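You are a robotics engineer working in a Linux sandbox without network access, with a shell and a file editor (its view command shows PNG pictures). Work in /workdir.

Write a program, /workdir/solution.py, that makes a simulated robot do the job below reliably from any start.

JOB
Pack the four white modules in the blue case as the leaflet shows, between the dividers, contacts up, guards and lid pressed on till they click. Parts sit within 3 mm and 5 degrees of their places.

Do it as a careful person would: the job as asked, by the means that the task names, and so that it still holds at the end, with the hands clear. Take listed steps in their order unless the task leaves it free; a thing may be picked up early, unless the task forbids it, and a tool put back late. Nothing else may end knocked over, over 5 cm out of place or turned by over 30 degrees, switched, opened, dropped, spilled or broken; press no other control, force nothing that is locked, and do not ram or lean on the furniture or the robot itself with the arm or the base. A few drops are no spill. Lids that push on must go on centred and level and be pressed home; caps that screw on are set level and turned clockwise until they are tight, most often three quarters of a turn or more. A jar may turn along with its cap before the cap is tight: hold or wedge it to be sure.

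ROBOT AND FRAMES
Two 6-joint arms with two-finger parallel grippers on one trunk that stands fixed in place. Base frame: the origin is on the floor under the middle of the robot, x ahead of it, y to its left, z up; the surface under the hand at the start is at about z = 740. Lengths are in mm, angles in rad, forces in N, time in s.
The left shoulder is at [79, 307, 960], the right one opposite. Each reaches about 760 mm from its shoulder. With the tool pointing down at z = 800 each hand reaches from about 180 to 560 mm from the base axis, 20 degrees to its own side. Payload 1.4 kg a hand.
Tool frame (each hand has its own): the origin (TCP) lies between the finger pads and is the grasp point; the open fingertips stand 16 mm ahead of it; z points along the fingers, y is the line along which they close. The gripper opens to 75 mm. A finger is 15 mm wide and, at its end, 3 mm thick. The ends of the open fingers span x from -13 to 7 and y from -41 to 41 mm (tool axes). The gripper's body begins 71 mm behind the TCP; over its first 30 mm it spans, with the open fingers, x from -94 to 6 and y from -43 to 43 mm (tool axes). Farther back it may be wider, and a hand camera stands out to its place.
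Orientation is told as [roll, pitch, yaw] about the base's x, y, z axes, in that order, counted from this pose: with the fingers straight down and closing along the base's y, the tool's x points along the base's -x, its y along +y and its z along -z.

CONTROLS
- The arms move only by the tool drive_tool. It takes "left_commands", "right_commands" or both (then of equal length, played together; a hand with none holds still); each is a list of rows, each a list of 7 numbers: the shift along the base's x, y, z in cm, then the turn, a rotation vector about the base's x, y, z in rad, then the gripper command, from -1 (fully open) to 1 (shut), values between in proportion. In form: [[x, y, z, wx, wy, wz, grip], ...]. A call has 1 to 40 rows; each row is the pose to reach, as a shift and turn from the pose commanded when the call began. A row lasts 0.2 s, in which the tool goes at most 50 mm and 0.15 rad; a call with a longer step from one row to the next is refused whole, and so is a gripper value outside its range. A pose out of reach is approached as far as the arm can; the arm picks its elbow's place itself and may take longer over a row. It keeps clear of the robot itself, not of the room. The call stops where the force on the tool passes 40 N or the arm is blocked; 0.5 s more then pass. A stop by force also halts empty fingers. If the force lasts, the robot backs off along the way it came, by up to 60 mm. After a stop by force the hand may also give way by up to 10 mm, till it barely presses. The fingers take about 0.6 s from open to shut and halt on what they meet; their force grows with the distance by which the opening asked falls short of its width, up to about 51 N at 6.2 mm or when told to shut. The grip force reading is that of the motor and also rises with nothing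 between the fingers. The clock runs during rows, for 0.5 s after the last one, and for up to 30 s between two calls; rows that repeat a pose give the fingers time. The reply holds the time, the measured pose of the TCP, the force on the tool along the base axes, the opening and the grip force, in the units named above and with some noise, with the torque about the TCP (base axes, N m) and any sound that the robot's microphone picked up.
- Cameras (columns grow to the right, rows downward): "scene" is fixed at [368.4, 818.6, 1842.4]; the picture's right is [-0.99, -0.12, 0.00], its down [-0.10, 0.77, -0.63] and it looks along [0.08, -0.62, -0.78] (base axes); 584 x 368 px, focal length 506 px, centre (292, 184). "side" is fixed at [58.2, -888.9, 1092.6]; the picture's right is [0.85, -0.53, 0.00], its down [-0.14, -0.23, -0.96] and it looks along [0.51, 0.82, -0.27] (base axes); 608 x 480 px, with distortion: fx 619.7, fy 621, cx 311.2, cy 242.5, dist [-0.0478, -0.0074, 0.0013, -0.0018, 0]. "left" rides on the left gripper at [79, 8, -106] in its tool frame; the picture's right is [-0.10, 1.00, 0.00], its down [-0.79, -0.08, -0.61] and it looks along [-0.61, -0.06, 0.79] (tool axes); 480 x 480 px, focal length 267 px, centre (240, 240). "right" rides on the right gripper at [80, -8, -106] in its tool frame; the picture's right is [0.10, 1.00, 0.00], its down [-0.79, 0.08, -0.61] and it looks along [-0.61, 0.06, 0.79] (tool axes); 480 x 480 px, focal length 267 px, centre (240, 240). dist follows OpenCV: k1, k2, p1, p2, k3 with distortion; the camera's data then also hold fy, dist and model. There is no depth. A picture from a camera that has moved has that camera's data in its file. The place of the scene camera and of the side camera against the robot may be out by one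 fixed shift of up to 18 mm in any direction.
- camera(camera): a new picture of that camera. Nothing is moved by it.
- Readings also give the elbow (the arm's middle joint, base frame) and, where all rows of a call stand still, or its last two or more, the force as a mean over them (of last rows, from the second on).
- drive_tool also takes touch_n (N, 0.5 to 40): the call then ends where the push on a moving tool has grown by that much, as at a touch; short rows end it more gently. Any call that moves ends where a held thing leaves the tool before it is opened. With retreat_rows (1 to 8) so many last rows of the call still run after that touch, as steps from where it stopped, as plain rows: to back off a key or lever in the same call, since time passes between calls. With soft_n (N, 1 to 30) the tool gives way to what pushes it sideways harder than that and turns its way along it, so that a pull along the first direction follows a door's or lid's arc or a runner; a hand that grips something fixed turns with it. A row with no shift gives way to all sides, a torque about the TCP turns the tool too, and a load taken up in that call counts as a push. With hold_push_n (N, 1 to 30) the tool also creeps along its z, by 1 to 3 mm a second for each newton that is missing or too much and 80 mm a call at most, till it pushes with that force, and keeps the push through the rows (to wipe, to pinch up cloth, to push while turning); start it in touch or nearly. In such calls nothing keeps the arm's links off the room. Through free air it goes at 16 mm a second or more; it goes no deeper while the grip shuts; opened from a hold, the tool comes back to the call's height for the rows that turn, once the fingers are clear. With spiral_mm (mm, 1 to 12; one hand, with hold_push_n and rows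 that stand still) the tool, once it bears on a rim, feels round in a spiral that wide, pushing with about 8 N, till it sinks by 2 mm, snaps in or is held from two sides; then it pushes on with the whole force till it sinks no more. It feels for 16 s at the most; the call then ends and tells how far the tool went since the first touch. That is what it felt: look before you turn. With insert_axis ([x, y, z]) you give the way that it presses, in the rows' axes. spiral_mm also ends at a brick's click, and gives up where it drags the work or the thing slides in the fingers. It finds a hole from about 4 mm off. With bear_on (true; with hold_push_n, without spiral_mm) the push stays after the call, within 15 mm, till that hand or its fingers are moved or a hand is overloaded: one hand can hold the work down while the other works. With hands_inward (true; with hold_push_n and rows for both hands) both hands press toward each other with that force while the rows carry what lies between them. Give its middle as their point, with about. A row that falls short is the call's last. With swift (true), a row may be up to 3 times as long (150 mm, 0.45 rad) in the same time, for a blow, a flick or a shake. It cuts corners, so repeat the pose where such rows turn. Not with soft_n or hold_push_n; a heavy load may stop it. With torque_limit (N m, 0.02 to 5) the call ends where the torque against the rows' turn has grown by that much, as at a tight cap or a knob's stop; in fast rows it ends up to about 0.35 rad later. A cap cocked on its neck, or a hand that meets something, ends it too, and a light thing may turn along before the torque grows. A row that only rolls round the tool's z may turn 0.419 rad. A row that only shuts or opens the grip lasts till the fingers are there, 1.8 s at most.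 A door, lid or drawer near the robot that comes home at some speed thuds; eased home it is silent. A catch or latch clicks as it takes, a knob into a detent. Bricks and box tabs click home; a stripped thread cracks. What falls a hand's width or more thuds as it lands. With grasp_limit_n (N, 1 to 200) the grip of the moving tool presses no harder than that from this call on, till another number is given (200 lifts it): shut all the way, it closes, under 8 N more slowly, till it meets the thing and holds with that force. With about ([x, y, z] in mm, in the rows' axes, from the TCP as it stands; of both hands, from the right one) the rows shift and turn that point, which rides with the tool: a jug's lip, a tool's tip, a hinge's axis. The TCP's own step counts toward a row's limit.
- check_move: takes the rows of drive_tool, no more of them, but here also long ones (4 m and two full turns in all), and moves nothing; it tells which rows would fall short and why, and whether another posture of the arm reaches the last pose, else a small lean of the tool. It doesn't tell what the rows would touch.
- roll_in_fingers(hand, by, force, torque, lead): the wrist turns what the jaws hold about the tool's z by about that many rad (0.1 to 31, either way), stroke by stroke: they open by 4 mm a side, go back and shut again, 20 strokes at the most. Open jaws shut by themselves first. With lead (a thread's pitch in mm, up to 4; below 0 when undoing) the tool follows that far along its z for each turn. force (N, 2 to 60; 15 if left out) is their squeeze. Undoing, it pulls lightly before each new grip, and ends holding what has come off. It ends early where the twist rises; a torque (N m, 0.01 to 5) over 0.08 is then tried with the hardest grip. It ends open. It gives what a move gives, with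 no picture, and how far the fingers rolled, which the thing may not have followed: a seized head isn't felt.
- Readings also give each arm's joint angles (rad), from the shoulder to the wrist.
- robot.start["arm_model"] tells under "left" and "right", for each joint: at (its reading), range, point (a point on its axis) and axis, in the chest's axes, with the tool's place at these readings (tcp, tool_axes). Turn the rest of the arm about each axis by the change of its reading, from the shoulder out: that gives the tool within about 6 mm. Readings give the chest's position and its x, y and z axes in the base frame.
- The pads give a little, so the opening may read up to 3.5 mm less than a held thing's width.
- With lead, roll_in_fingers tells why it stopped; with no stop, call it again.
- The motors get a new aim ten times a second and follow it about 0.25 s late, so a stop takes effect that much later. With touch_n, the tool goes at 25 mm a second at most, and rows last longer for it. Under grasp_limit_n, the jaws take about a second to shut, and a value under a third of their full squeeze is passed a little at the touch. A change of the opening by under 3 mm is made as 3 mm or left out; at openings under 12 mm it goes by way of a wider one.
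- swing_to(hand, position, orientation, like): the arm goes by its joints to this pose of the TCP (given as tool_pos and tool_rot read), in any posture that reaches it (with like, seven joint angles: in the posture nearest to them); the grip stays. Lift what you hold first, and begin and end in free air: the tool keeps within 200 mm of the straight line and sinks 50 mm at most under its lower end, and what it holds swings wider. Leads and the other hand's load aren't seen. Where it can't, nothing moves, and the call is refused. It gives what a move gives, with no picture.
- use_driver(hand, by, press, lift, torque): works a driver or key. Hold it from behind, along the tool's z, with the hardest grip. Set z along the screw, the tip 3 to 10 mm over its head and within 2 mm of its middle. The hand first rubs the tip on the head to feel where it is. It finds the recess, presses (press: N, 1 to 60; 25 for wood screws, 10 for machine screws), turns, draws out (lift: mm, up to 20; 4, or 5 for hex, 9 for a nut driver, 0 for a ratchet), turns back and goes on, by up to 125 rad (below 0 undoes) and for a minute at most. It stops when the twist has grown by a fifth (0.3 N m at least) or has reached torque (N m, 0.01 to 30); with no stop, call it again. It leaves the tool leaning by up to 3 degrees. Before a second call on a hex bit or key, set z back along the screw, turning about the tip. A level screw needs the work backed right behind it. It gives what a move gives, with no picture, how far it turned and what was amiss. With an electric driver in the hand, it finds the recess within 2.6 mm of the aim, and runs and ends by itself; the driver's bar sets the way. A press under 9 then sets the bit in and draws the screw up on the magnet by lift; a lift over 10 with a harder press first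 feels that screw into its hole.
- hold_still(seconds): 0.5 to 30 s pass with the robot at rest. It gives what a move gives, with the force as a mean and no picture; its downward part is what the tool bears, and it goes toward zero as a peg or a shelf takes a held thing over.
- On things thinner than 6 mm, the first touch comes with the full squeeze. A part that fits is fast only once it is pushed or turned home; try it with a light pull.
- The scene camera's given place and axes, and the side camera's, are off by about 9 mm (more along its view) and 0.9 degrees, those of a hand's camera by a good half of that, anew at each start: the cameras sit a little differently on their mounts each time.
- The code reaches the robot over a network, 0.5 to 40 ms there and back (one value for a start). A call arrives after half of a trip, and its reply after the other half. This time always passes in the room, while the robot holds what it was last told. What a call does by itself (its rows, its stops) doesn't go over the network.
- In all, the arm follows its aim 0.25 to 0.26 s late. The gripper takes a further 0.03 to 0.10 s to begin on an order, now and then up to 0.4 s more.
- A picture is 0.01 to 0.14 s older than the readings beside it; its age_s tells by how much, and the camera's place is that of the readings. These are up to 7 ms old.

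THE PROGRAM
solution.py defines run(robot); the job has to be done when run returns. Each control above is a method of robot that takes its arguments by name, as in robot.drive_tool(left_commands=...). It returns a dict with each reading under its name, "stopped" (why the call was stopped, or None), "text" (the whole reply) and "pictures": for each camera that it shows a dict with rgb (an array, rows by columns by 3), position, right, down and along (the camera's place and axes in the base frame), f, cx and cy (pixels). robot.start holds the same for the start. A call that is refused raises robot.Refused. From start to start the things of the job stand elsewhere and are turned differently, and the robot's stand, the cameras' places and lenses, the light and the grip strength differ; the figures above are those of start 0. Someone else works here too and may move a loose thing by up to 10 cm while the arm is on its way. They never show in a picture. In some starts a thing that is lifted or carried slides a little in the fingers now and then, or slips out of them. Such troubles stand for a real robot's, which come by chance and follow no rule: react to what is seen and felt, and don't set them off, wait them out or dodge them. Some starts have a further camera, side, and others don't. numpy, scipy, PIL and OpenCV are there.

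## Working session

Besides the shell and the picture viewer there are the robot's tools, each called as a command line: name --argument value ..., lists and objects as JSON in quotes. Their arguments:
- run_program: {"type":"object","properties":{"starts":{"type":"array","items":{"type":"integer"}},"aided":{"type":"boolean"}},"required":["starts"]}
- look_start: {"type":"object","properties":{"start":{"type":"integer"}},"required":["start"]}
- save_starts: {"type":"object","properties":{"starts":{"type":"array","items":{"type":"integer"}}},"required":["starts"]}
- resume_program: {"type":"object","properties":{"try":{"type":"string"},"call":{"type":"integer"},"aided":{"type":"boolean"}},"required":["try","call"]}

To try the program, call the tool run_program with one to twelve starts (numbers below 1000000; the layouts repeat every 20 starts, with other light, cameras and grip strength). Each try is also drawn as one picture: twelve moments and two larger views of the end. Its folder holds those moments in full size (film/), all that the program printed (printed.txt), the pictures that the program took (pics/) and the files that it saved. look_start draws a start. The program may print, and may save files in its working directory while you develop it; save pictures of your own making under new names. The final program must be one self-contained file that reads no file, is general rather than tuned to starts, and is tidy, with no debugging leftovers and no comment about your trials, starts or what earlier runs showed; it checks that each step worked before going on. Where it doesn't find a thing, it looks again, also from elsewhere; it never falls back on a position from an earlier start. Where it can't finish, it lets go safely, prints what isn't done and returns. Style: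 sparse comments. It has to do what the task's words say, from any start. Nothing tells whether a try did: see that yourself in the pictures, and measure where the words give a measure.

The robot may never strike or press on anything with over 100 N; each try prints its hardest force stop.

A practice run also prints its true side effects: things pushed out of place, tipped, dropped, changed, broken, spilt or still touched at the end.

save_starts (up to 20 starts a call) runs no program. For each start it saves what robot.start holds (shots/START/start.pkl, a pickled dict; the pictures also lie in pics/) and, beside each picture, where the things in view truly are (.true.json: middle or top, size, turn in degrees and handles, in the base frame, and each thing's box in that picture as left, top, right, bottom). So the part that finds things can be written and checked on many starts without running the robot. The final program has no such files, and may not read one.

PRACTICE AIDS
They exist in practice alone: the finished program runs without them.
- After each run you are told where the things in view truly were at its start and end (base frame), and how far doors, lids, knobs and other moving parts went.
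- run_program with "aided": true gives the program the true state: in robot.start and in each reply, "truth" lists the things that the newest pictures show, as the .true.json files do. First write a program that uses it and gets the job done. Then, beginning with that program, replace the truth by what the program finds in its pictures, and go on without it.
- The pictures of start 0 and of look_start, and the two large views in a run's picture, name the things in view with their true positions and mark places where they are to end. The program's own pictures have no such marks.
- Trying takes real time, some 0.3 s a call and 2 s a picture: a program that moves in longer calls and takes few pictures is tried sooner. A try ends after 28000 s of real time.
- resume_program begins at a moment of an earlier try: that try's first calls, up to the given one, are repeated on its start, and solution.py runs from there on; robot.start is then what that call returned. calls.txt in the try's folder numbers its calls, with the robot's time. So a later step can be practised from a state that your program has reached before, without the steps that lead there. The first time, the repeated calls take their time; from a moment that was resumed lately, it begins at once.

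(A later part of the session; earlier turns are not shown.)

```bash
cd /workdir && cat src/a_math.py src/b_shapes.py src/c_vision.py
```

```text
"""Packs four modules in the transit case: dividers, modules, guards, lid."""
import collections
import contextlib
import functools
import itertools
import re

import cv2
import numpy as np
from scipy.linalg import block_diag
from scipy.spatial import ConvexHull
from scipy.spatial.transform import Rotation

TABLE = 740.0
DOWN = np.diag([-1.0, 1.0, -1.0])
norm = np.linalg.norm


class Mishap(Exception):
    """A step did not go as it should."""


class Lost(Mishap):
    """A thing is nowhere to be seen."""


def turn(vector):
    return cv2.Rodrigues(np.array(vector, float))[0]


def turn_vector(matrix):
    return Rotation.from_matrix(matrix).as_rotvec()


def pose(position=(0, 0, 0), axes=np.eye(3)):
    out = np.eye(4)
    out[:3, :3], out[:3, 3] = axes, position
    return out


def flat_pose(x, y, yaw, z=TABLE):
    return pose((x, y, z), turn((0, 0, yaw)))


def above(t, height):
    return pose((0, 0, height)) @ t


def twist(v):
    return pose(v[:3], turn(v[3:]))


def untwist(t):
    return np.r_[t[:3, 3], turn_vector(t[:3, :3])]


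def inv(t):
    return pose(-t[:3, :3].T @ t[:3, 3], t[:3, :3].T)


def adjoint(t):
    axes = t[:3, :3]
    return np.block([[axes, np.cross(t[:3, 3], axes.T).T], [np.zeros((3, 3)), axes]])


def apply(t, points):
    return np.asarray(points, float) @ t[:3, :3].T + t[:3, 3]


def yaw_of(t):
    return np.arctan2(t[1, 0], t[0, 0])


def wrap(angle, period=2 * np.pi):
    return (angle + period / 2) % period - period / 2
GREEN, BLUE, RED, YELLOW, WHITE, GREY, BLACK, BROWN, HAND = range(9)


def box(x, y, z):
    """Corners of a box; a single number stands for a span about zero."""
    spans = [(-s, s) if np.isscalar(s) else s for s in (x, y, z)]
    return np.array(list(itertools.product(*spans)), float)


def both(solids, axis):
    flip = np.where(np.arange(3) == axis, -1, 1)
    return solids + [(corners * flip, colour) for corners, colour in solids]


class Shape:
    """Convex solids of one colour each, with points spread along their edges."""

    def __init__(self, name, solids, spacing=2.5):
        faces, points, tangents = [], [], []
        for corners, _ in solids:
            planes = ConvexHull(corners).equations
            planes = planes[np.unique(planes.round(4) + 0.0, axis=0, return_index=True)[1]]
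            faces.append(planes)
            on = np.abs(corners @ planes[:, :3].T + planes[:, 3]) < 1e-3
            for i, j in itertools.combinations(range(len(corners)), 2):
                edge = corners[j] - corners[i]
                length = norm(edge)
                if (on[i] & on[j]).sum() > 1 and length > 2.9:
                    count = max(1, int((length - 1.5) / spacing))
                    places = 0.5 + (np.arange(count) - (count - 1) / 2) * spacing / length
                    points.extend(corners[i] + places[:, None] * edge)
                    tangents.extend([edge / length] * count)
        most = max(map(len, faces))
        self.name, self.solids = name, solids
        self.planes = np.array([np.vstack([f] + [f[:1]] * (most - len(f))) for f in faces], np.float32)
        self.colours = np.array([colour for _, colour in solids])
        self.corners = np.vstack([corners for corners, _ in solids])
        depth = np.einsum('spk,nk->nsp', self.planes[..., :3], points) + self.planes[..., 3]
        exposed = (depth.max(2) > -0.1).all(1)
        self.points, self.tangents = np.array(points)[exposed], np.array(tangents)[exposed]
        low, high = self.corners.min(0), self.corners.max(0)
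        self.centre, self.half, self.height = (low + high) / 2, (high - low) / 2, high[2]
        self.box = box(*zip(low, high))
        self.radius = norm(self.corners - self.centre, axis=1).max()

    def cast(self, origin, rays):
        """Depth, colour and surface normal where rays from one origin first meet the shape."""
        depth, colour, normal = np.full(len(rays), np.inf), np.zeros(len(rays), int), np.zeros((len(rays), 3))
        near = np.flatnonzero(norm(np.cross(rays, self.centre - origin), axis=1) < self.radius * norm(rays, axis=1))
        if not len(near):
            return depth, colour, normal
        slope = np.einsum('spk,nk->pns', self.planes[..., :3], rays[near].astype(np.float32)) + 1e-9
        t = -(self.planes[..., :3] @ origin + self.planes[..., 3]).T[:, None].astype(np.float32) / slope
        entries = np.where(slope < 0, t, -np.inf)
        enter, leave = entries.max(0), np.where(slope > 0, t, np.inf).min(0)
        enter[(enter >= leave) | (enter < 0)] = np.inf
        solid, rows = enter.argmin(1), np.arange(len(near))
        depth[near], colour[near] = enter[rows, solid], self.colours[solid]
        normal[near] = self.planes[solid, entries[:, rows, solid].argmax(0), :3]
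        return depth, colour, normal

    def distance(self, points):
        """How far points lie outside the shape's box; below zero inside."""
        beyond = np.abs(points - self.centre) - self.half
        return norm(np.maximum(beyond, 0), axis=-1) + np.minimum(beyond.max(-1), 0)


# Each shape stands on z = 0 with its long side along x.
CASE = Shape('case', [(box(106, 53.4, (0, 3)), BLUE)] + both([
    (box(106, (50.4, 53.4), (0, 46.8)), BLUE), (box(110, (52, 57.5), (34.6, 36)), BLUE),
    (box(50, (52, 53.5), (8.6, 25.4)), YELLOW)], 1) + both([
        (box((103, 106), 53.4, (0, 46.8)), BLUE), (box((105, 110), 57.5, (34.6, 36)), BLUE),
        *((box((97.5, 104), y, (0, 46.8)), BLUE) for y in (12.4, (16.4, 51), (-51, -16.4)))], 0))
LONG = Shape('long divider', [(box(2.3, 1.55, (0, 22)), GREY)] + both([(box((2.1, 102), 1.55, (0, 44.6)), GREY)], 0))
CROSS = Shape('cross divider', [(box(49.6, 1.55, (22.2, 44.6)), YELLOW), (box(12.5, 1.55, (0, 22.4)), YELLOW)]
              + both([(box((16.55, 49.6), 1.55, (0, 22.4)), YELLOW)], 0))
MODULE = Shape('module', [(np.vstack([box(47, 14.85, (0, 63.9)), box(45.65, 16.2, (1.35, 62.55))]), WHITE)] + [
    (box((x - 2.35, x + 2.35), 7.4, (63, 64.1)), BROWN) for x in np.arange(-2, 3) * 10.1])
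GUARD = Shape('guard', [(box(28, 19.2, (11.2, 12.9)), RED)] + both([(box(28, (16.2, 19.2), (0, 11.5)), RED)], 1))
LID = Shape('lid', [(box(109.5, 57, (0, 40.4)), BLUE),
                    (np.vstack([box(34.4, 7.7, (57.6, 64.1)), box(34.4, 4.8, (54.7, 67))]), BLACK)] + both([
                        (box((26, 35.4), 7.4, (39, 56)), BLACK), (box((45.7, 100.5), 23.1, (39, 40.5)), WHITE)], 0))
RACK = Shape('rack', [(box(60, 70, (0, 5.2)), GREY)] + [
    (box(39.3, (y + low, y + low + 5.85), (4, 19.8)), BLACK) for y in (-45, 0, 45) for low in (-7.9, 2.05)])
RACK_SLOTS = [(CROSS, pose((0, -45, 8))), (LONG, pose((0, 0, 8))), (LONG, pose((0, 45, 8)))]
FINGERTIP = 16.0


@functools.cache
def hand_shape(opening):
    """The gripper in its tool frame; each finger section is (z, far edge, inner face, outer face)."""
    sections = [(FINGERTIP, -6, 0, 2), (-11, -28, 0, 8), (-45, -56, 2, 22), (-71, -94, 4, 30)]
    rings = [box((far, 6.5), (opening / 2 + inner, opening / 2 + outer), (z, z))[::2]
             for z, far, inner, outer in sections]
    finger = [(np.vstack(rings[k:k + 2]), HAND) for k in range(3)]
    body = [(box((-94, 6), max(54, opening / 2 + 30), (-105, -61)), HAND), (box((-88, -12), 32, (-200, -105)), HAND),
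            (box((82, 112), 24, (-140, -110)), HAND)]
    return Shape('hand', both(finger, 1) + body, spacing=5)
# Mean and spread of each colour as log(R/G), log(B/G) and log brightness against the bench.
PALETTE = np.array([
    [-0.66, -0.30, -0.1, 0.22, 0.13, 0.6], [-0.75, 0.62, -0.5, 0.35, 0.22, 0.7], [1.55, 0.0, -0.2, 0.5, 0.25, 0.6],
    [0.12, -1.3, 0.3, 0.15, 0.5, 0.5], [-0.02, -0.04, 0.6, 0.12, 0.12, 0.4], [-0.03, 0.0, 0.1, 0.13, 0.13, 0.45],
    [0.0, 0.0, -0.9, 0.15, 0.15, 0.5], [0.22, -0.65, -0.2, 0.17, 0.35, 0.6], [0.0, 0.0, -0.7, 0.15, 0.15, 0.5]])


def chroma(rgb):
    log = np.log(np.maximum(rgb, 0) + 8.0)
    return np.stack([log[..., 0] - log[..., 1], log[..., 2] - log[..., 1], np.log(np.maximum(rgb.mean(-1), 0) + 8.0)], -1)


class View:
    """One picture, with its lens and its colour balance, taken from the given pose."""

    def __init__(self, picture, camera):
        self.rgb, self.camera = picture['rgb'].astype(np.float32), camera
        self.f, self.middle = picture['f'], np.array([picture['cx'], picture['cy']]) - 0.5
        c = chroma(self.rgb[::4, ::4]).reshape(-1, 3)
        bench = c[(c[:, 0] < -0.3) & (c[:, 1] < -0.1) & (c[:, 1] > -0.7)]
        self.cast = np.array([0, 0, 4.6])
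        if len(bench) > 50:
            self.cast = np.r_[np.median(bench[:, :2], 0) - PALETTE[GREEN, :2], np.percentile(bench[:, 2], 70)]

    def project(self, points):
        return self.middle + self.f * points[..., :2] / np.maximum(points[..., 2:], 1.0)

    def rays(self, pixels):
        return np.concatenate([(pixels - self.middle) / self.f, np.ones_like(pixels[..., :1])], -1)

    def ground(self, pixels, z=TABLE):
        rays = self.rays(pixels) @ self.camera[:3, :3].T
        return self.camera[:3, 3] + rays * (z - self.camera[2, 3]) / np.minimum(rays[..., 2:], -0.05)

    def sample(self, pixels):
        p = pixels.astype(np.float32)
        return cv2.remap(self.rgb, p[..., 0], p[..., 1], cv2.INTER_CUBIC, borderMode=cv2.BORDER_REPLICATE)

    def inside(self, pixels, margin=4):
        return ((pixels > margin) & (pixels < np.array(self.rgb.shape[1::-1]) - 1 - margin)).all(-1)

    def likeness(self, rgb, colour):
        spec = PALETTE[colour]
        z = (chroma(rgb) - self.cast - spec[..., :3]) / spec[..., 3:]
        return 1 / (1 + ((z * z).sum(-1) / 6) ** 3)

    def cover(self, scene):
        """Pixels that the shapes of a scene take up."""
        mask = np.zeros(self.rgb.shape[:2], np.uint8)
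        for shape, t in scene:
            for corners, _ in shape.solids:
                points = apply(t, corners)
                if points[:, 2].min() > 5:
                    cv2.fillConvexPoly(mask, cv2.convexHull(self.project(points).round().astype(np.int32)), 1)
        return cv2.dilate(mask, np.ones((5, 5), np.uint8)) > 0


def trace(scene, rays):
    """Nearest surface along camera rays; scene holds (shape, pose in the camera's frame)."""
    depth, colour, normal = np.full(len(rays), np.inf), np.full(len(rays), GREEN), np.zeros((len(rays), 3))
    for shape, t in scene:
        d, c, n = shape.cast(-t[:3, :3].T @ t[:3, 3], rays @ t[:3, :3])
        hit = d < depth
        depth[hit], colour[hit], normal[hit] = d[hit], c[hit], n[hit] @ t[:3, :3].T
    return depth, colour, normal


class Edges:
    """The edge points of one shape that a view should show, and what lies on either side of them."""

    def __init__(self, view, shape, t, others):
        points, tangents = apply(t, shape.points), shape.tangents @ t[:3, :3].T
        pixels = view.project(points)
        along = view.project(points + tangents) - pixels
        stretch = norm(along, axis=1) + 1e-9
        keep = np.flatnonzero(view.inside(pixels) & (points[:, 2] > 20) & (stretch > 0.2 * view.f / points[:, 2]))
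        scene = [(shape, t), *others]
        keep = keep[trace(scene, view.rays(pixels[keep]))[0] > points[keep, 2] - 0.3]
        along = along[keep] / stretch[keep, None]
        across = along[:, ::-1] * (1, -1)
        _, colours, normals = trace(scene, view.rays(np.vstack([pixels[keep] + s * across for s in (-2.5, -0.3, 0.3, 2.5)])))
        (far_a, a, b, far_b), (fn_a, n_a, n_b, fn_b) = colours.reshape(4, -1), normals.reshape(4, -1, 3)
        up = view.camera[2, :3]
        shade = (n_b - n_a) @ up
        crease = (a == b) & (np.abs(shade) > 0.6) & (np.abs((fn_a - n_a) @ up) < 0.1) & (np.abs((fn_b - n_b) @ up) < 0.1)
        good = ((a != b) | crease) & (a == far_a) & (b == far_b)
        good &= ~np.isin(a, (HAND, BROWN)) & ~np.isin(b, (HAND, BROWN))
        good &= np.isin(np.arange(len(keep)), np.unique(pixels[keep] // 1.5, axis=0, return_index=True)[1])
        self.view, self.points = view, shape.points[keep[good]]
        self.along, self.across, self.sides = along[good], across[good], (a[good], b[good])
        self.shade = np.where(crease, np.sign(shade), 0)[good]

    def measure(self, t, reach):
        """Finds each edge within reach pixels of where the pose puts it, and tells which are not in deep shade."""
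        view = self.view
        pixels = view.project(apply(t, self.points))
        if not len(pixels):
            return pixels, np.zeros(0), np.zeros(0, bool)
        steps = np.arange(-reach - 3, reach + 3.1, 0.5)
        line = pixels[:, None] + steps[:, None] * self.across[:, None]
        rgb = sum(view.sample(line + s * self.along[:, None]) for s in (-1, 0, 1)) / 3
        before, after = (rgb[:, 1:-11] + rgb[:, 2:-10]) / 2, (rgb[:, 10:-2] + rgb[:, 11:-1]) / 2
        slope = norm(rgb[:, 2:] - rgb[:, :-2], axis=2)
        left, peak, right = slope[:, 4:-6], slope[:, 5:-5], slope[:, 6:-4]
        step = after - before
        score = view.likeness(before, self.sides[0][:, None]) * view.likeness(after, self.sides[1][:, None])
        score *= np.clip(norm(step, axis=2) / np.where(self.shade, 25, 40)[:, None] - 0.3, 0, 1)
        score *= (peak >= left) & (peak > right) & (step.sum(2) * self.shade[:, None] >= 0)
        place = steps[6:-6] + 0.25 * (right - left) / np.maximum(2 * peak - left - right, 1e-6)
        best = (score * np.sqrt(peak) * np.exp(-0.5 * (steps[6:-6] / reach) ** 2)).argmax(1)
        rows = np.arange(len(best))
        weight = score[rows, best] * np.where(self.shade, 0.4, 1.0)
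        lit = np.log(rgb.mean(2).max(1) + 8) > view.cast[2] - 0.45
        return pixels + np.clip(place[rows, best], -99, 99)[:, None] * self.across, weight * (weight > 0.08), lit

    def residuals(self, t, found):
        """Offsets from the found edges, and their slopes for a twist in the shape's frame."""
        points = apply(t, self.points)
        offset = ((self.view.project(points) - found) * self.across).sum(1)
        z = np.maximum(points[:, 2:], 1.0)
        g = np.c_[self.across, -(self.across * points[:, :2] / z).sum(1)] * self.view.f / z @ t[:3, :3]
        return offset, np.c_[g, np.cross(self.points, g)]


class Fit:
    """Pose of a shape in the camera's frame, and what its edges tell about that pose."""

    def __init__(self, shape, guess):
        self.shape, self.pose = shape, guess

    def search(self, view, others, reach):
        self.edges = Edges(view, self.shape, self.pose, others)
        self.found, self.weight, self.lit = self.edges.measure(self.pose, reach)

    def weigh(self, scale):
        offset, slopes = self.edges.residuals(self.pose, self.found)
        w = self.weight / (1 + (offset / scale) ** 2) ** 2 / max(scale, 0.8) ** 2
        self.information, self.pull = slopes.T * w @ slopes, -slopes.T @ (w * offset)
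        hit, outline = (self.weight > 0) & (np.abs(offset) < 1.0), self.edges.shade == 0
        self.hits, self.expected = (hit & outline).sum(), ((hit | self.lit) & outline).sum()


def share(fits):
    return sum(fit.hits for fit in fits) / max(sum(fit.expected for fit in fits), 1)


def fit_together(view, items, doubt, others):
    """Fits (shape, guess) pairs from coarse to fine; doubt is their joint covariance (mm, rad; each shape's axes)."""
    fits, prior, reaches = [Fit(*item) for item in items], np.linalg.inv(doubt), []
    for fit, variance in zip(fits, np.diag(doubt).reshape(-1, 6)):
        spread = np.sqrt(variance[:3].max() + variance[3:].max() * fit.shape.radius ** 2 / 2)
        reaches.append(np.clip(2 * spread * view.f / max(apply(fit.pose, fit.shape.centre)[2], 80), 4, 28))
    stages = np.geomspace(reaches, 2, int(np.log2(max(reaches))) + 1).round()
    for stage in [*stages, stages[-1]]:
        for fit, reach in zip(fits, stage):
            fit.search(view, others + [(other.shape, other.pose) for other in fits if other is not fit], reach)
        for scales in np.geomspace(stage, stage / 4, 5):
            for fit, scale in zip(fits, scales):
                fit.weigh(scale)
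            moved = np.concatenate([untwist(inv(guess) @ fit.pose) for fit, (_, guess) in zip(fits, items)])
            steps = np.linalg.solve(block_diag(*(fit.information for fit in fits)) + prior,
                                    np.concatenate([fit.pull for fit in fits]) - prior @ moved)
            for fit, step in zip(fits, steps.reshape(-1, 6)):
                fit.pose = fit.pose @ twist(step)
    for fit in fits:
        fit.weigh(0.5)
    return fits


class Finder:
    """Finds a shape by its colours among the pixels that nothing known accounts for."""

    def __init__(self, view, shape, rests, known):
        self.view, self.shape, self.rests = view, shape, rests
        self.main, self.period = (YELLOW, 2 * np.pi) if shape.name == RACK.name else (shape.colours[0], np.pi)
        self.maps = {c: (view.likeness(view.rgb, c) - 0.5) * ~view.cover(known) for c in {*shape.colours, GREEN}}
        spots = view.ground(np.moveaxis(np.indices(view.rgb.shape[:2])[::-1], 0, -1).astype(float), TABLE + 25)
        self.open = (self.maps[self.main] > 0.1) & (np.abs(spots[..., :2] - (480, -170)) < (340, 680)).all(-1)

    def match(self, t, window):
        """Slides the shape, as it would look at this pose, over a window (left, top, right, bottom)."""
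        view, local = self.view, inv(self.view.camera) @ t
        outline = view.project(apply(local, self.shape.box))
        step = int(np.clip(np.ptp(outline, axis=0).max() // 55, 1, 12))
        low, high = (np.floor(f(outline, axis=0) / step).astype(int) + pad for f, pad in ((np.min, -4), (np.max, 5)))
        if (high - low).max() > 150:
            return -1.0, t
        grid = np.stack(np.meshgrid(*map(np.arange, low, high)), -1) * float(step)
        colour = trace([(self.shape, local)], view.rays(grid.reshape(-1, 2)))[1].reshape(grid.shape[:2])
        body = colour != GREEN
        band = (cv2.dilate(body.astype(np.uint8), np.ones((7, 7), np.uint8)) > 0) & ~body
        middle = view.project(apply(local, self.shape.centre))
        first, last = (np.round((np.array(w) - middle) / step).astype(int) for w in (window[:2], window[2:]))
        area = np.stack(np.meshgrid(*map(np.arange, low + first, high + last)), -1).astype(np.float32) * step
        parts = [(c, colour == c, np.sqrt((colour == c).sum() / body.sum())) for c in np.unique(colour[body])]
        parts = [(c, part, weight / sum(p[2] for p in parts)) for c, part, weight in parts]
        score = sum(weight * cv2.matchTemplate(cv2.remap(self.maps[c].astype(np.float32), area, None, cv2.INTER_NEAREST),
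                                               (part / part.sum()).astype(np.float32), cv2.TM_CCORR)
                    for c, part, weight in parts + [(self.main, band, -0.5), (GREEN, band, 0.3)])
        _, best, _, place = cv2.minMaxLoc(score)
        centre = apply(t, self.shape.centre)
        return best, pose(view.ground(middle + (first + place) * step, centre[2]) - centre) @ t

    def around(self, t, pixels):
        middle = self.view.project(apply(inv(self.view.camera) @ t, self.shape.centre))
        return *(middle - pixels), *(middle + pixels)

    def guesses(self):
        """Yields likely poses, the largest patches of colour first."""
        view, period = self.view, self.period
        for _ in range(8):
            patches = cv2.morphologyEx(self.open.astype(np.uint8), cv2.MORPH_OPEN, np.ones((3, 3), np.uint8))
            count, labels, stats, middles = cv2.connectedComponentsWithStats(patches)
            if count < 2 or stats[1:, 4].max() < 80:
                return
            k = 1 + stats[1:, 4].argmax()
            window = *(stats[k, :2] - 12), *(stats[k, :2] + stats[k, 2:4] + 12)
            matches = []
            for rest in self.rests:
                x, y, _ = view.ground(middles[k], TABLE + apply(rest, self.shape.centre)[2])
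                matches += [self.match(flat_pose(x, y, yaw) @ rest, window) for yaw in np.arange(0, period, np.pi / 14)]
            matches = sorted(matches, key=lambda m: -m[0])[:3]
            for turns in ((-0.15, 0, 0.15), (-0.06, 0, 0.06)):
                trials = [pose(t[:3, 3], turn((0, 0, yaw)) @ t[:3, :3]) for _, t in matches for yaw in turns]
                matches = [max((self.match(t, self.around(t, 12)) for t in trials), key=lambda m: m[0])]
            score, t = matches[0]
            taken = view.cover([(self.shape, inv(view.camera) @ t)])
            self.open &= ~taken if score > 0.42 and (taken & (labels == k)).sum() > 50 else labels != k
            if score > 0.42:
                yield t
                for colour_map in self.maps.values():
                    colour_map[taken] = 0


class TipFit:
    """Pose of the tool in its camera's frame, from the open fingertips as all the views show them."""

    def __init__(self, views, guess, opening):
        view, self.pose, self.found = views[0], guess, False
        tips, found = np.array([(6.3, way * (opening / 2 + 1.2), FINGERTIP) for way in (-1, 1)]), []
        for tip in tips:
            plane = tip + np.stack(np.meshgrid(0, np.arange(-22, 22, 0.25), np.arange(-36, 25, 0.25)), -1)[:, 0]
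            pixels = view.project(apply(guess, plane))
            patches = [v.sample(pixels) for v in views]
            dark = np.all([v.likeness(rgb, HAND) > 0.3 for v, rgb in zip(views, patches)], axis=0)
            if not dark[:, 0].any():
                return
            for rgb in patches:
                dark &= rgb.mean(2) < 1.45 * np.percentile(rgb.mean(2)[:, :20][dark[:, :20]], 75) + 10
            labels = cv2.connectedComponents(dark.astype(np.uint8))[1]
            across, along = np.nonzero(labels == 1 + np.bincount(labels[:, 0], minlength=2)[1:].argmax())
            found.append(pixels[round(across[along > along.max() - 8].mean()), along.max()])
        prior, step = np.diag(np.repeat([10, 0.01], 3) ** -2.0), np.zeros(6)
        for _ in range(5):
            self.pose = self.pose @ twist(step)
            pixels = [view.project(apply(self.pose @ twist(v), tips)).ravel() for v in np.eye(7, 6) * 1e-3]
            slopes, miss = (np.array(pixels[:6]) - pixels[6]).T / 1e-3, np.ravel(found) - pixels[6]
            self.information, self.pull = slopes.T @ slopes, slopes.T @ miss
            step = np.linalg.solve(self.information + prior, self.pull - prior @ untwist(inv(guess) @ self.pose))
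        self.found = norm(miss) < 3 and norm(self.pose[:3, 3] - guess[:3, 3]) < 30
```

```bash
cd /workdir && cat src/d_arm.py src/e_filter.py
```

```text
JOINTS = [0, 1, 3, 4, 5, 6]
MASSES = np.array([1.5, 1.0, 0.5, 0.4, 0.8])
USUAL_LOAD = np.array([0, 10, 5, 0, 0, 0])
LAG = np.array([5, 24, 11, 16, 16, 14]) * 1e-3
STRETCHED = 0.85  # With a straighter elbow the joints stray from what a tool pose asks of them.
BACKLASH = np.array([2.0, 0.5, 0.5, 1.0, 2.0, 1.2]) * 1e-3


class Linkage:
    """Geometry of one arm, set out with all joints at zero."""

    def __init__(self, start, side):
        model, hand = start['arm_model'][side], 1 if side == 'left' else -1
        self.limits = np.array(model['range'])[JOINTS] + (0.07, -0.07)
        self.limits[2, 0] = 0.5
        self.base = np.round(np.add(start['chest position'], model['point'][0]))
        outline = np.cumsum([0, 41 + 20j, 264, 245 - 60j, 74, 0])
        self.points = self.base + np.c_[outline.imag, np.zeros(6), outline.real]
        self.axes = np.array([(0, 0, -hand), (0, 1, 0), (0, 1, 0), (0, 1, 0), (-hand, 0, 0), (0, 1, 0)], float)
        self.wrist = np.array([-44, 0, -166.3])
        self.tip = pose(self.points[5], turn((hand * np.pi / 2, 0, 0))) @ pose(-self.wrist)
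        self.shoulder, self.links = self.base[2] + outline[1], np.diff(outline[1:5])

    def chain(self, q):
        """Tool pose, and each joint's point and axis."""
        t, points, axes = np.eye(4), [], []
        for point, axis, angle in zip(self.points, self.axes, q):
            points.append(apply(t, point))
            axes.append(t[:3, :3] @ axis)
            r = turn(axis * angle)
            t = t @ pose(point - r @ point, r)
        return t @ self.tip, np.array(points), np.array(axes)

    def allows(self, q, margin=0.0):
        return (q > self.limits[:, 0] + margin).all() and (q < self.limits[:, 1] - margin).all()

    def solve(self, tool, margin=0.0):
        """Joint angles for a tool pose, elbow up; None where it is out of reach."""
        wrist = apply(tool, self.wrist) - (self.base[0], self.base[1], 0)
        heading = np.arctan2(wrist[1], wrist[0])
        axes = turn((0, 0, -heading)) @ tool[:3, :3]
        pitch = np.arctan2(axes[0, 2], axes[2, 2]) % (2 * np.pi)
        upper, fore, last = self.links
        span = wrist[2] + 1j * np.hypot(*wrist[:2]) - self.shoulder - last * np.exp(1j * pitch)
        cos = (abs(span) ** 2 - abs(upper) ** 2 - abs(fore) ** 2) / (2 * abs(upper) * abs(fore))
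        if abs(cos) > 1:
            return None
        elbow = np.arccos(cos) - np.angle(fore / upper)
        shoulder = np.angle(span / (upper + fore * np.exp(1j * elbow)))
        swing = np.arccos(np.clip(axes[1, 2] * self.tip[1, 2], -1, 1))
        rest = (turn((0, pitch, 0)) @ turn(self.axes[4] * swing)).T @ axes @ self.tip[:3, :3].T
        roll = np.arctan2(rest[0, 2], rest[0, 0]) * self.axes[5, 1]
        q = np.array([heading * self.axes[0, 2], shoulder, elbow, pitch - shoulder - elbow, swing, roll])
        return q if self.allows(q, margin) else None

    def slopes(self, q, point):
        """Motion of a point that rides with the tool, and the tool's turn, for each joint."""
        _, points, axes = self.chain(q)
        return np.vstack([np.cross(axes, point - points).T, axes.T])

    def load(self, q):
        """Torque of the arm's own weight about each joint, N m."""
        tool, points, axes = self.chain(q)
        centres = np.vstack([(points[1:3] + points[2:4]) / 2, points[3:5], apply(tool, (-30, 0, -100))])
        borne = np.triu(np.ones((6, 5)), -1) * MASSES
        levers = borne @ centres - borne.sum(1)[:, None] * points
        return 9.81e-3 * (levers[:, 0] * axes[:, 1] - levers[:, 1] * axes[:, 0])


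class Drive:
    """Moves an arm by its joints, and learns how far each of them trails its command."""

    def __init__(self, robot, side):
        self.robot, self.side, self.linkage = robot, side, Linkage(robot.start, side)
        self.grip, self.slack, self.adrift, self.clicks = -1.0, np.zeros(6), True, 0
        self.other, self.berth = None, 10
        self.q = np.array(robot.start[side + '_joint angles'])[JOINTS]
        self.read(robot.start)
        self.command = self.q.copy()
        self.trail = np.c_[np.zeros(6), LAG, np.zeros(6), np.zeros(6)]
        self.doubt = np.array([np.diag(np.array([0.004, 0.3 * lag, 0.001, 0.001]) ** 2) for lag in LAG])
        self.kick = np.zeros((6, 2))

    def read(self, reply):
        """Takes the joint angles that agree best with their own readings and with that of the tool."""
        side = self.side
        q = np.array(reply[side + '_joint angles'])[JOINTS]
        tool, scale = self.linkage.chain(q)[0], np.repeat([0.12, 1e-3], 3)
        axes = Rotation.from_euler('xyz', reply[side + '_tool_rot']).as_matrix() @ DOWN
        error = np.r_[reply[side + '_tool_pos'] - tool[:3, 3], turn_vector(axes @ tool[:3, :3].T)] / scale
        slopes = self.linkage.slopes(q, tool[:3, 3]) / scale[:, None]
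        q = q + np.linalg.solve(slopes.T @ slopes + np.eye(6) / 3e-4 ** 2, slopes.T @ error)
        self.slack = np.clip(self.slack - (q - self.q), -BACKLASH, BACKLASH)
        self.q, self.width, self.squeeze = q, reply[side + '_gripper_width'], reply[side + '_finger_force']

    def call(self, control, **details):
        try:
            reply = getattr(self.robot, control)(**details)
        except self.robot.Refused as refusal:
            self.adrift = True
            raise Mishap(f'a move of the {self.side} arm was refused') from refusal
        self.read(reply)
        self.other.read(reply)
        self.clicks += len(re.findall('snap|click', ' '.join(re.findall('heard.*', reply['text']))))
        if 'meet the other arm' in reply['text']:
            self.berth = self.other.berth = min(self.berth + 20, 50)
        if reply['stopped'] or 'out of reach' in reply['text']:
            self.command, self.adrift = self.q.copy(), True
            self.other.adrift |= bool(reply['stopped'])
            raise Mishap(f'the {self.side} arm did not get to its aim')

    def features(self, q, ways):
        load = self.linkage.load(q) - USUAL_LOAD
        return np.c_[np.ones(6), ways, load, ways * load * (0, 1, 1, 0, 0, 0)]

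    def lead(self, q, ways):
        """Command that leaves the joints at q when they arrive moving these ways (0: at rest)."""
        return q + (self.features(q, ways) * self.trail).sum(1)

    def anchor(self):
        """Commands the present pose outright, so that the steps which follow start from a known command."""
        self.command, self.adrift = self.q.copy(), False
        tool = self.linkage.chain(self.command)[0]
        angles = Rotation.from_matrix(tool[:3, :3] @ DOWN).as_euler('xyz')
        self.call('swing_to', hand=self.side, position=tool[:3, 3].tolist(), orientation=angles.tolist(),
                  like=np.insert(self.command, 2, 0).tolist())

    def play(self, commands, grip=None, **options):
        self.grip = self.grip if grip is None else grip
        rows, pending = [(self.command, self.linkage.chain(self.command)[0])], list(commands)
        while pending:
            (before, last), tool = rows[-1], self.linkage.chain(pending[0])[0]
            step = untwist(inv(last) @ tool)
            excess = max(norm(step[:3]) / 46, norm(step[3:]) / 0.14, np.abs(pending[0] - before).max() / 0.14)
            if excess > 1:
                pending.insert(0, before + (pending[0] - before) / np.ceil(excess))
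            else:
                rows.append((pending.pop(0), tool))
        origin = rows.pop(0)[1]
        for first in range(0, len(rows), 40):
            part = [[*((t[:3, 3] - origin[:3, 3]) / 10).tolist(), *turn_vector(t[:3, :3] @ origin[:3, :3].T).tolist(),
                     float(self.grip)] for _, t in rows[first:first + 40]]
            self.command, origin = rows[first + len(part) - 1]
            self.call('drive_tool', **{self.side + '_commands': part}, **options)

    def follow(self, path, free=True):
        """Runs through joint poses; in free air the landing refines what is known of the friction."""
        path = np.array([self.q, *path])
        steps = np.diff(path, axis=0)
        ways, run, commands = np.zeros(6), np.zeros(6), []
        for k, step in enumerate(steps):
            ahead = path[min(k + 3, len(steps))] - path[k]
            now = np.where(np.abs(ahead) > 0.002, np.sign(np.where(np.abs(step) > 0.002, step, ahead)), ways)
            if (now != ways).any():
                commands.append(self.lead(path[k], now))
            run = np.where(now == ways, run, 0) + np.abs(step)
            ways = now
            commands.append(self.lead(path[k + 1], ways))
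        self.play(commands + commands[-1:])
        if free and not self.adrift and self.q[2] > STRETCHED:
            features = self.features(self.q, ways)
            surprise = self.command - self.lead(self.q, ways)
            self.doubt[:, 0, 0] += (0.001 * np.minimum(np.abs(steps).sum(), 1)) ** 2
            for j in np.flatnonzero((run > 0.015) & ((self.q - path[0]) * ways > 0.005) & (np.abs(surprise) < 0.04)):
                gain = self.doubt[j] @ features[j] / (features[j] @ self.doubt[j] @ features[j] + 0.002 ** 2)
                self.trail[j] += gain * surprise[j]
                self.doubt[j] -= np.outer(gain, features[j] @ self.doubt[j])

    def nudge(self, change, rest):
        """Small steps of single joints: a short pulse beyond their friction. The others keep their rest."""
        ways, before = np.sign(change), self.q
        rest = np.where(ways, self.lead(before, np.zeros(6)), rest)
        rows, sides = np.arange(6), (ways > 0).astype(int)
        friction = self.lead(before, ways) - self.lead(before, np.zeros(6))
        self.play([rest, rest + 1.25 * friction + ways * self.kick[rows, sides] + 1.4 * change, rest + change])
        short = np.abs(change) - (self.q - before) * ways
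        self.kick[rows, sides] += np.where(ways, np.clip(1.2 * short, -0.25 * LAG, 0.3 * LAG), 0)
        self.kick = np.clip(self.kick, -0.7 * LAG[:, None], 2.5 * LAG[:, None])
STATES = 150
LYING = np.array([40, 40, 0.3, 0.002, 0.002, 0.5])
SHIFTED = np.array([3, 3, 0.1, 0.001, 0.001, 0.03])
SLID = np.array([1.5, 0.5, 1.5, 0.008, 0.03, 0.008])
SEATED = np.array([0.8, 0.5, 1.0, 0.012, 0.012, 0.01])


class Filter:
    """Kalman filter over the errors of the arms, of their cameras and of all that they see."""

    def __init__(self):
        self.doubt, self.members, self.used = np.zeros((STATES, STATES)), [], 0

    def enrol(self, member, count):
        self.members.append(member)
        self.used += count
        return np.arange(self.used - count, self.used)

    def loosen(self, slots, spread, keep=1.0):
        self.doubt[slots] *= keep
        self.doubt[:, slots] *= keep
        self.doubt[slots, slots] += np.square(spread)

    def relate(self, camera, thing):
        """Pose of a thing in the camera's frame, its slopes and the least error of a fit."""
        (eye, eye_slopes), (t, slopes) = camera.locate(), thing.locate()
        seen = inv(eye) @ t
        return seen, adjoint(inv(t)) @ (slopes - eye_slopes), self.floor(seen, thing)

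    @staticmethod
    def floor(seen, thing):
        """What a fit gets wrong however many edges it has: mostly its depth and its tilt against the line of sight."""
        if not isinstance(thing, Thing):
            return np.zeros((6, 6))
        sight = inv(seen)[:3, 3] - thing.shape.centre
        distance, size = norm(sight), thing.shape.radius
        along = np.outer(sight, sight) / distance ** 2
        blur = 0.1 + distance / 1500
        floor = np.zeros((6, 6))
        floor[:3, :3] = blur ** 2 * (np.eye(3) + (2 * distance / size) ** 2 * along)
        floor[3:, 3:] = (blur / size) ** 2 * (np.eye(3) + 8 * (np.eye(3) - along))
        shift = adjoint(pose(thing.shape.centre))
        return shift @ floor @ shift.T

    def weigh(self, camera, thing, fit):
        expected, slopes, floor = self.relate(camera, thing)
        doubt = slopes @ self.doubt @ slopes.T + floor
        evidence = fit.information @ untwist(inv(expected) @ fit.pose) + fit.pull
        return slopes, doubt, evidence, np.linalg.inv(np.eye(6) + fit.information @ doubt)

    def surprise(self, camera, thing, fit):
        _, doubt, evidence, damping = self.weigh(camera, thing, fit)
        return damping @ evidence @ doubt @ damping @ evidence

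    def update(self, camera, thing, fit):
        slopes, _, evidence, damping = self.weigh(camera, thing, fit)
        gain = self.doubt @ slopes.T @ damping
        self.doubt -= gain @ fit.information @ slopes @ self.doubt
        self.doubt = (self.doubt + self.doubt.T) / 2
        change = gain @ evidence
        for member in self.members:
            member.correct(change[member.slots])


class Thing:
    """Something with a pose on the bench, on another thing or in a hand."""

    def __init__(self, filter_, shape):
        self.filter, self.shape, self.slots = filter_, shape, filter_.enrol(self, 6)
        self.parent, self.local, self.known, self.sightings = None, np.eye(4), False, 0
        self.plan, self.misses, self.failures = None, 0, []

    def put(self, parent, local, spread):
        self.parent, self.local, self.known = parent, local, True
        self.filter.loosen(self.slots, spread, keep=0)

    def loosen(self, spread):
        self.filter.loosen(self.slots, spread)

    def correct(self, change):
        self.local = self.local @ twist(change)

    def locate(self):
        t, slopes = self.parent.locate() if self.parent else (np.eye(4), np.zeros((6, STATES)))
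        t = t @ self.local
        slopes[:, self.slots] = adjoint(t)
        return t, slopes

    @property
    def pose(self):
        return self.parent.pose @ self.local if self.parent else self.local

    @property
    def root(self):
        """The thing on the bench or in a hand that this one moves with."""
        return self.parent.root if isinstance(self.parent, Thing) else self

    @property
    def stray(self):
        """How far it may have moved unseen."""
        return SHIFTED if self.parent is None else SLID if self.root is self else 0.3 * SEATED


class Arm(Drive):
    """A drive whose true pose is learnt from its camera: joint offsets, sag and a share that comes and goes."""

    def __init__(self, robot, side, filter_):
        super().__init__(robot, side)
        self.filter, self.slots, self.errors = filter_, filter_.enrol(self, 18), np.zeros((3, 6))
        filter_.loosen(self.slots, np.r_[np.full(6, 0.04), 0, np.full(4, 0.003), 0, np.full(6, 0.002)])
        self.seen_at = self.q
        picture = robot.start['pictures'][side]
        axes = Rotation.from_matrix(np.array([picture[way] for way in ('right', 'down', 'along')]).T).as_matrix()
        self.camera = Thing(filter_, None)
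        self.camera.put(self, inv(self.pose) @ pose(picture['position'], axes), np.repeat([4.5, 0.008], 3))

    def correct(self, change):
        self.errors += change.reshape(3, 6)

    def bias(self, q):
        return self.errors[0] + self.errors[1] * (self.linkage.load(q) - USUAL_LOAD) + self.errors[2] + self.slack

    def tool(self, q):
        return self.linkage.chain(q + self.bias(q))[0]

    @property
    def pose(self):
        return self.tool(self.q)

    def locate(self):
        t, points, axes = self.linkage.chain(self.q + self.bias(self.q))
        slopes, joints = np.zeros((6, STATES)), np.vstack([np.cross(points, axes).T, axes.T])
        slopes[:, self.slots] = np.hstack([joints, joints * (self.linkage.load(self.q) - USUAL_LOAD), joints])
        return t, slopes

    def age(self):
        """The passing share of the errors fades as the arm moves."""
        keep = np.exp(-np.abs(self.q - self.seen_at).sum() / 0.8)
        self.errors[2] *= keep
        self.filter.loosen(self.slots[12:], np.full(6, 0.002 * np.sqrt(1 - keep ** 2)), keep)
        self.seen_at = self.q

    def solve(self, tool, margin=0.0):
        q = self.linkage.solve(tool, margin=-0.2)
        if q is None:
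            return None
        q = q - self.bias(q)
        return q if self.linkage.allows(q, margin) else None
```

```bash
cd /workdir && cat src/f_hand.py src/g_world.py
```

```text
SAFE = TABLE + 95
LINK = 50
SHOULDER = np.eye(6)[1]
STIFFNESS = np.array([80, 80, 80, 10, 10, 10]) * 1e3
HAND_BALLS = np.array([(-44, 0, -88, 75), (-48, 0, -150, 55), (97, 0, -125, 36), (-15, 0, -35, 55), (0, 0, 0, 42)])


def tool_pose(position, yaw=0.0, lean=0.0):
    return pose(position, turn((0, 0, yaw)) @ turn((0, -lean, 0)) @ DOWN)


def grip_for(opening):
    return float(np.clip(1 - opening / 37.5, -1, 1))


def gap(balls, others):
    """Least room between two sets of balls; the arms' links have to keep further apart than the rest."""
    room = norm(balls[:, None, :3] - others[:, :3], axis=2) - balls[:, None, 3] - others[:, 3]
    return (room - 75 * np.outer(balls[:, 3] == LINK, others[:, 3] == LINK)).min()


class Hand(Arm):
    """An arm's moves, with whatever it holds."""

    def __init__(self, robot, side, filter_):
        super().__init__(robot, side, filter_)
        self.held = None
        self.home = self.linkage.solve(tool_pose((250, 1.2 * self.linkage.base[1], 960)))

    def holds(self):
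        width = HOLDS[self.held.shape].width
        return max(width - 4, 0.4 * width) < self.width < width + 11

    def cargo(self):
        return apply(self.held.local, self.held.shape.box) if self.held else np.zeros((1, 3))

    def lowest(self, q):
        return apply(self.tool(q), np.vstack([hand_shape(75).corners, self.cargo()]))[:, 2].min()

    def balls(self, q):
        tool, joints, _ = self.linkage.chain(q + self.bias(q))
        links = np.vstack([np.linspace(joints[k], joints[k + 1], 5) for k in (1, 2, 3)])
        return np.vstack([np.c_[links, np.full(len(links), LINK)], np.c_[apply(tool, HAND_BALLS[:, :3]), HAND_BALLS[:, 3]],
                          np.c_[apply(tool, self.cargo()), np.full(len(self.cargo()), 10)]])

    def lever(self, q):
        """Drop of the tool for each radian of the shoulder."""
        return -self.linkage.slopes(q, self.linkage.chain(q)[0][:3, 3])[2, 1]

    def upward(self, q, height):
        """Joint poses straight up from q; where the reach ends, the shoulder alone lifts on."""
        tool, path, count = self.tool(q), [q], max(1, int(np.ceil(height / 10)))
        for k in range(1, count + 1):
            step = self.solve(above(tool, height * k / count), -0.03)
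            path.append(path[-1] - SHOULDER * height / count / self.lever(path[-1]) if step is None else step)
        return path

    def on_arc(self, tool, height):
        """The pose from which the shoulder alone lowers the tool by that height to this one."""
        q = self.reach(tool)
        return self.tool(q - SHOULDER * height / self.lever(q))

    def reach(self, tool):
        q = self.solve(tool)
        if q is None:
            raise Mishap(f'the {self.side} arm cannot reach its aim')
        return q

    def raised(self, q):
        for _ in range(2):
            q = q - SHOULDER * max(0, SAFE - self.lowest(q)) / self.lever(q)
        return q

    def route(self, goal):
        """Up, across at a safe height and down."""
        up, down = (self.upward(q, SAFE - self.lowest(q)) if self.lowest(q) < SAFE - 3 else [q] for q in (self.q, goal))
        span = down[-1] - up[-1]
        count = int(np.ceil(np.abs(span * (1, 1, 1, 0.7, 0.7, 0.7)).max() / (0.05 if self.held else 0.07))) + 1
        shares = (1 - np.cos(np.pi * np.arange(1, count + 1) / count)) / 2
        return up[1:] + [self.raised(up[-1] + share * span) for share in shares] + down[-2::-1]

    def travel(self, goal):
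        path = self.route(goal)
        self.make_room(path)
        self.follow(path)

    def clear_of(self, path):
        """Whether the other arm can take this path past this one."""
        balls = self.balls(self.q)
        return all(gap(self.other.balls(q), balls) >= self.berth for q in path)

    def make_room(self, path):
        other = self.other
        if np.abs(other.q - other.home).max() > 0.2 and not other.clear_of(path):
            other.follow(other.route(other.home))

    def go(self, tool, height=0, free=True):
        """To a tool pose or so far over it: in a line if that is near, else over everything."""
        goal = self.upward(self.reach(tool), height)[-1]
        tool = self.tool(goal)
        shift = tool[:3, 3] - self.pose[:3, 3]
        if norm(shift[:2]) > 30 or norm(turn_vector(tool[:3, :3] @ self.pose[:3, :3].T)) > 0.25:
            return self.travel(goal)
        path = np.linspace(self.q, goal, int(norm(shift) / 8) + 3)[1:]
        places = np.linspace(self.pose[:3, 3], tool[:3, 3], len(path) + 1)[1:]
        line = [self.solve(pose(place, self.tool(q)[:3, :3])) for place, q in zip(places, path)]
        self.follow([q for q in line[:-1] if q is not None] + [goal], free=free)

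    def rise(self, height):
        self.follow(self.upward(self.q, height)[1:], free=False)

    def open_to(self, opening):
        self.play([self.command] * 2, grip=grip_for(opening))

    def close(self, force):
        for _ in range(4):
            before = self.width
            self.play([self.command] * 2, grip=1.0, grasp_limit_n=force)
            if abs(self.width - before) < 1:
                return

    def align(self, aim, point, tolerance, clear=-9.0):
        """Nudges the wrist till the shoulder's arc leads a point of the tool down to where the aim has it."""
        joints, rest = [1, 3, 4, 5], self.lead(self.q, np.zeros(6))
        for _ in range(7):
            here, lever = apply(self.pose, point), self.lever(self.q)
            slopes = self.linkage.slopes(self.q + self.bias(self.q), here)[[0, 1, 2, 5]][:, joints]
            error = np.r_[apply(aim, point) - here, turn_vector(aim[:3, :3] @ self.pose[:3, :3].T)[2]]
            change = np.zeros(6)
            change[joints] = np.linalg.solve(slopes, error)
            if change[1] * lever < clear:
                change = SHOULDER * (change[1] - (clear + 2) / lever)
            else:
                change *= np.abs(change) * (0, 0, 0, 280, 200, 100) > tolerance
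            if not change.any():
                return
            self.nudge(np.clip(change, -0.03, 0.03), rest)
            rest = self.command

    def sink(self, height, point, force=3.0):
        """Lowers a point of the tool by the shoulder alone; False if it meets more than that force."""
        command = np.where(SHOULDER, self.lead(self.q, SHOULDER) - 0.008, self.lead(self.q, np.zeros(6)))
        for _ in range(8):
            short, lever = apply(self.pose, point)[2] - height, self.lever(self.q)
            room = force * lever / STIFFNESS[1] + self.lead(self.q, SHOULDER)[1] - command[1]
            if short < 0.6 or room < 0.002:
                break
            steps = np.linspace(command, command + SHOULDER * min(max(short / lever, 0.003), room), 3)
            command = steps[-1]
            self.play(steps)
        return apply(self.pose, point)[2] - height < 1.5

    def level(self, height, point):
        rest = self.lead(self.q, np.zeros(6))
        for _ in range(5):
            over = apply(self.pose, point)[2] - height
            if abs(over) < 0.8:
                return
            self.nudge(SHOULDER * over / self.lever(self.q), rest)

    def strain(self, q, ways, force, point):
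        """Command for q, with what more it takes for a point of the tool to exert this force."""
        slopes = self.linkage.slopes(q, apply(self.linkage.chain(q)[0], point))
        return self.lead(q, ways) + force @ slopes[:3] / STIFFNESS

    def bear(self, q, ways, force, point):
        command = self.strain(q, ways, force, point)
        self.play([*np.linspace(self.command, command, 4)[1:], command])

    def push(self, force, point):
        self.bear(self.q, np.array([0, 1, 1, 0, 0, 0]), np.array([0, 0, -force]), point)

    def feed(self, tool, height, point, forces, tolerance=0.8):
        """Moves straight up or down to that height over a tool pose, trying the next force wherever it sticks."""
        base, level, forces = self.solve(tool, -0.06), apply(tool, point)[2], list(forces)
        way = np.sign(level + height - apply(self.pose, point)[2])
        while base is not None:
            now = apply(self.pose, point)[2] - level
            if way * (height - now) < tolerance or not forces:
                return way * (height - now) < tolerance
            step = min(way * (height - now), 14)
            here, there = (self.upward(base, now + way * part)[-1] for part in (0, step))
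            self.bear(there, np.sign(there - here) * (np.abs(there - here) > 2e-4 * step), forces[0], point)
            if way * (apply(self.pose, point)[2] - level - now) < 0.5 * step:
                forces.pop(0)
        return False

    def pinch(self, height):
        """Takes a plate lightly with the fingertips at this height, or higher if it stands much askew between them."""
        for opening in (14, 17.5, 15, 18.5, 16, None):
            self.level(height, TIP)
            self.relax()
            self.close(12)
            askew = self.width > 6.2
            if not opening or self.squeeze < 17 and not askew and abs(apply(self.pose, TIP)[2] - height) < 2:
                return
            height += askew
            self.open_to(opening)

    def tug(self, force):
        """Pulls briefly with this force at the fingertips, and tells how far they rose."""
        before, turning = self.pose[2, 3], force @ self.linkage.slopes(self.q, apply(self.pose, TIP))[:3]
        full = self.strain(self.q, np.sign(turning) * (np.abs(turning) > 100), force, TIP)
        half = (full + self.lead(self.q, np.zeros(6))) / 2
        try:
            self.play([half, full, full, half])
        except Mishap:
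            with contextlib.suppress(Mishap):
                self.anchor()
        return self.pose[2, 3] - before

    def draw_out(self, force):
        """Eases a plate up its slot. Tilted fingers cant it: a light grip and a little push aside let it slide."""
        closing, start, stalls, push = self.pose[:3, 1], self.pose[2, 3], 0, 0
        aside = 0.4 * closing * (1, 1, 0) * np.clip(10 * closing[2], -1, 1)
        for height in (10, 14, 18, 22):
            while self.pose[2, 3] < start + height:
                if stalls == 36 or not self.holds():
                    return False
                rose = self.tug(push * aside + (0, 0, 3.6 + min(stalls / 8, 2.4)))
                stalls += rose < 1.2
                push = (push + 1) % 8 if rose < 1.2 else max(0, push - (rose > 3))
            self.relax()
            # The gripper skips a small change of its order, so the squeeze is raised in steps.
            for step in (25, 40, force):
                if self.squeeze < 45:
                    self.close(step)
            while self.pose[2, 3] < start + 22:
                if self.tug(np.array([0, 0, 4.0])) < 2.5:
                    break
            else:
                return True
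            self.relax()
            self.close(12)
            push = min(push, 1)
        return False

    def relax(self):
        self.play(np.linspace(self.command, self.lead(self.q, np.zeros(6)), 4)[1:])
Hint = collections.namedtuple('Hint', 'pose information pull')


class World:
    """The things of the job and what the hand cameras tell about them."""

    def __init__(self, robot):
        self.robot, self.filter = robot, Filter()
        self.hands = self.left, self.right = [Hand(robot, side, self.filter) for side in ('left', 'right')]
        self.left.other, self.right.other = self.right, self.left
        shapes = [CASE, LID, RACK, CROSS, LONG, LONG] + [MODULE] * 4 + [GUARD] * 4
        self.things = [Thing(self.filter, shape) for shape in shapes]
        self.case, self.lid, self.rack = self.things[:3]
        self.front, self.ends = None, [0, 0]
        for divider, (_, local) in zip(self.things[3:6], RACK_SLOTS):
            divider.put(self.rack, local, np.array([2, 0.3, 0.3, 0.02, 0.003, 0.005]))

    def known(self, but=()):
        return [thing for thing in self.things if thing.root.known and thing not in but]

    def family(self, root):
        return [thing for thing in self.things if thing.root is root]

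    def remoteness(self, place):
        return min(norm(place - hand.linkage.base[:2]) for hand in self.hands)

    def lose(self, thing):
        thing.put(None, flat_pose(*thing.pose[:2, 3], yaw_of(thing.pose)), LYING)
        thing.known = False

    def snap(self, hand):
        for each in self.hands:
            each.age()
        view = View(self.robot.camera(camera=hand.side)['pictures'][hand.side], hand.camera.pose)
        view.hand = hand
        return view

    def scene(self, view, but=()):
        """Shapes in the camera's frame."""
        view.camera = view.hand.camera.pose
        items = [(hand_shape(round(hand.width)), hand.pose) for hand in self.hands]
        items += [(thing.shape, thing.pose) for thing in self.known(but)]
        return [(shape, inv(view.camera) @ t) for shape, t in items]

    def fit(self, view, things, widen):
        guesses, slopes, floors = zip(*(self.filter.relate(view.hand.camera, thing) for thing in things))
        doubt, slopes = 2 * self.filter.doubt, np.vstack(slopes)
        for thing in things:
            doubt[thing.slots, thing.slots] += (thing.stray * (widen if thing.root is thing else 1)) ** 2
        items = [(thing.shape, guess) for thing, guess in zip(things, guesses)]
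        return fit_together(view, items, slopes @ doubt @ slopes.T + block_diag(*floors), self.scene(view, things))

    def measure(self, view, roots, least=0.6):
        """Fits these things and all that they hold. For each: True if it is there, False if not, None if hidden."""
        things, best = [thing for root in roots for thing in self.family(root)], -1
        for widen in (1, 4):
            trial = self.fit(view, things, widen)
            if share(trial) > best:
                fits, best, stretch = dict(zip(things, trial)), share(trial), widen
            groups = {root: [fits[thing] for thing in self.family(root)] for root in roots}
            if all(share(group) > 0.75 or sum(fit.expected for fit in group) < 20 for group in groups.values()):
                break
        verdicts, camera = {}, view.hand.camera
        for thing, fit in fits.items():
            group = groups[thing.root]
            judged = group if thing.root is thing else [fit]
            enough = sum(each.expected for each in judged) >= 20
            verdicts[thing] = bool(min(share(group), share(judged)) >= least) if enough else None
        good = [thing for thing, fit in fits.items() if verdicts[thing] and share([fit]) > 0.5]
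        for root in {thing.root for thing in good if self.filter.surprise(camera, thing, fits[thing]) > 22}:
            root.loosen(2 * stretch * root.stray)
        for thing in sorted(good, key=lambda thing: -fits[thing].hits):
            if self.filter.surprise(camera, thing, fits[thing]) < 40:
                self.filter.update(camera, thing, fits[thing])
                thing.sightings += 1
        return verdicts

    def find_fingers(self, hand, views):
        fit = TipFit(views, inv(hand.camera.local), hand.width)
        if fit.found:
            self.filter.update(hand.camera, hand, fit)
        return fit.found

    def find_front(self, view):
        """The bench's near edge, where its green ends."""
        grid = np.stack(np.meshgrid(np.arange(120, 450, 3.0), np.arange(-200, 200, 10.0), TABLE), -1)[:, :, 0]
        pixels = view.project(apply(inv(view.hand.camera.pose), grid))
        seen = view.inside(pixels)
        green = ((view.likeness(view.sample(pixels), GREEN) > 0.4) & seen).sum(0) > 0.4 * seen.sum(0)
        edges = np.flatnonzero(green[1:] & ~green[:-1] & (seen.sum(0)[:-1] > 12))
        if len(edges):
            self.front = grid[0, edges[0] + 1, 0]

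    def find_ends(self, view):
        """How far the bench's green is seen to reach to either side."""
        grid = np.stack(np.meshgrid(np.arange(250, 560, 5.0), np.arange(-800, 800, 5.0), TABLE), -1)[:, :, 0]
        pixels = view.project(apply(inv(view.camera), grid))
        green = (view.likeness(view.sample(pixels), GREEN) > 0.4) & view.inside(pixels)
        _, labels, stats, _ = cv2.connectedComponentsWithStats(green.astype(np.uint8))
        if green.sum() > 500:
            rows = grid[(labels == 1 + stats[1:, 4].argmax()).sum(1) > 20, 0, 1]
            self.ends = [rows.min(initial=self.ends[0]), rows.max(initial=self.ends[1])]

    def study(self, view, shapes=(CASE, RACK, LID, GUARD, MODULE)):
        """Checks the things that lie on the bench, and looks for those whose place is not known."""
        loose = [thing for thing in self.things if thing.shape in shapes and thing.parent is None]
        if any(thing.known for thing in loose):
            verdicts = self.measure(view, [thing for thing in loose if thing.known])
            for thing in loose:
                thing.known = thing.known and (verdicts[thing] is not False or thing is self.rack)
        for shape in shapes:
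            missing = [thing for thing in loose if thing.shape is shape and not thing.known]
            if not missing:
                continue
            whole = Shape(shape.name, [(apply(inv(missing[0].pose) @ part.pose, corners), colour)
                                       for part in self.family(missing[0]) for corners, colour in part.shape.solids])
            for t in Finder(view, whole, [np.eye(4)], self.scene(view)).guesses():
                thing = min(missing, key=lambda thing: norm(thing.pose[:3, 3] - t[:3, 3]))
                if self.adopt(view, thing, t):
                    missing.remove(thing)
                if not missing:
                    break

    def adopt(self, view, thing, t):
        """Takes a thing to lie at this pose if its edges bear that out."""
        camera, before = view.hand.camera, thing.local
        if thing is not self.rack and abs(wrap(yaw_of(t) - yaw_of(before))) > np.pi / 2:
            t = t @ HALF_TURN
        thing.put(None, t, LYING)
        self.filter.update(camera, thing, Hint(inv(camera.pose) @ t, np.diag([0.04, 0.04, 0, 0, 0, 400]), np.zeros(6)))
        thing.sightings = 0
        if not self.measure(view, [thing], least=0.77)[thing]:
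            thing.local, thing.known = before, False
        return thing.known
```

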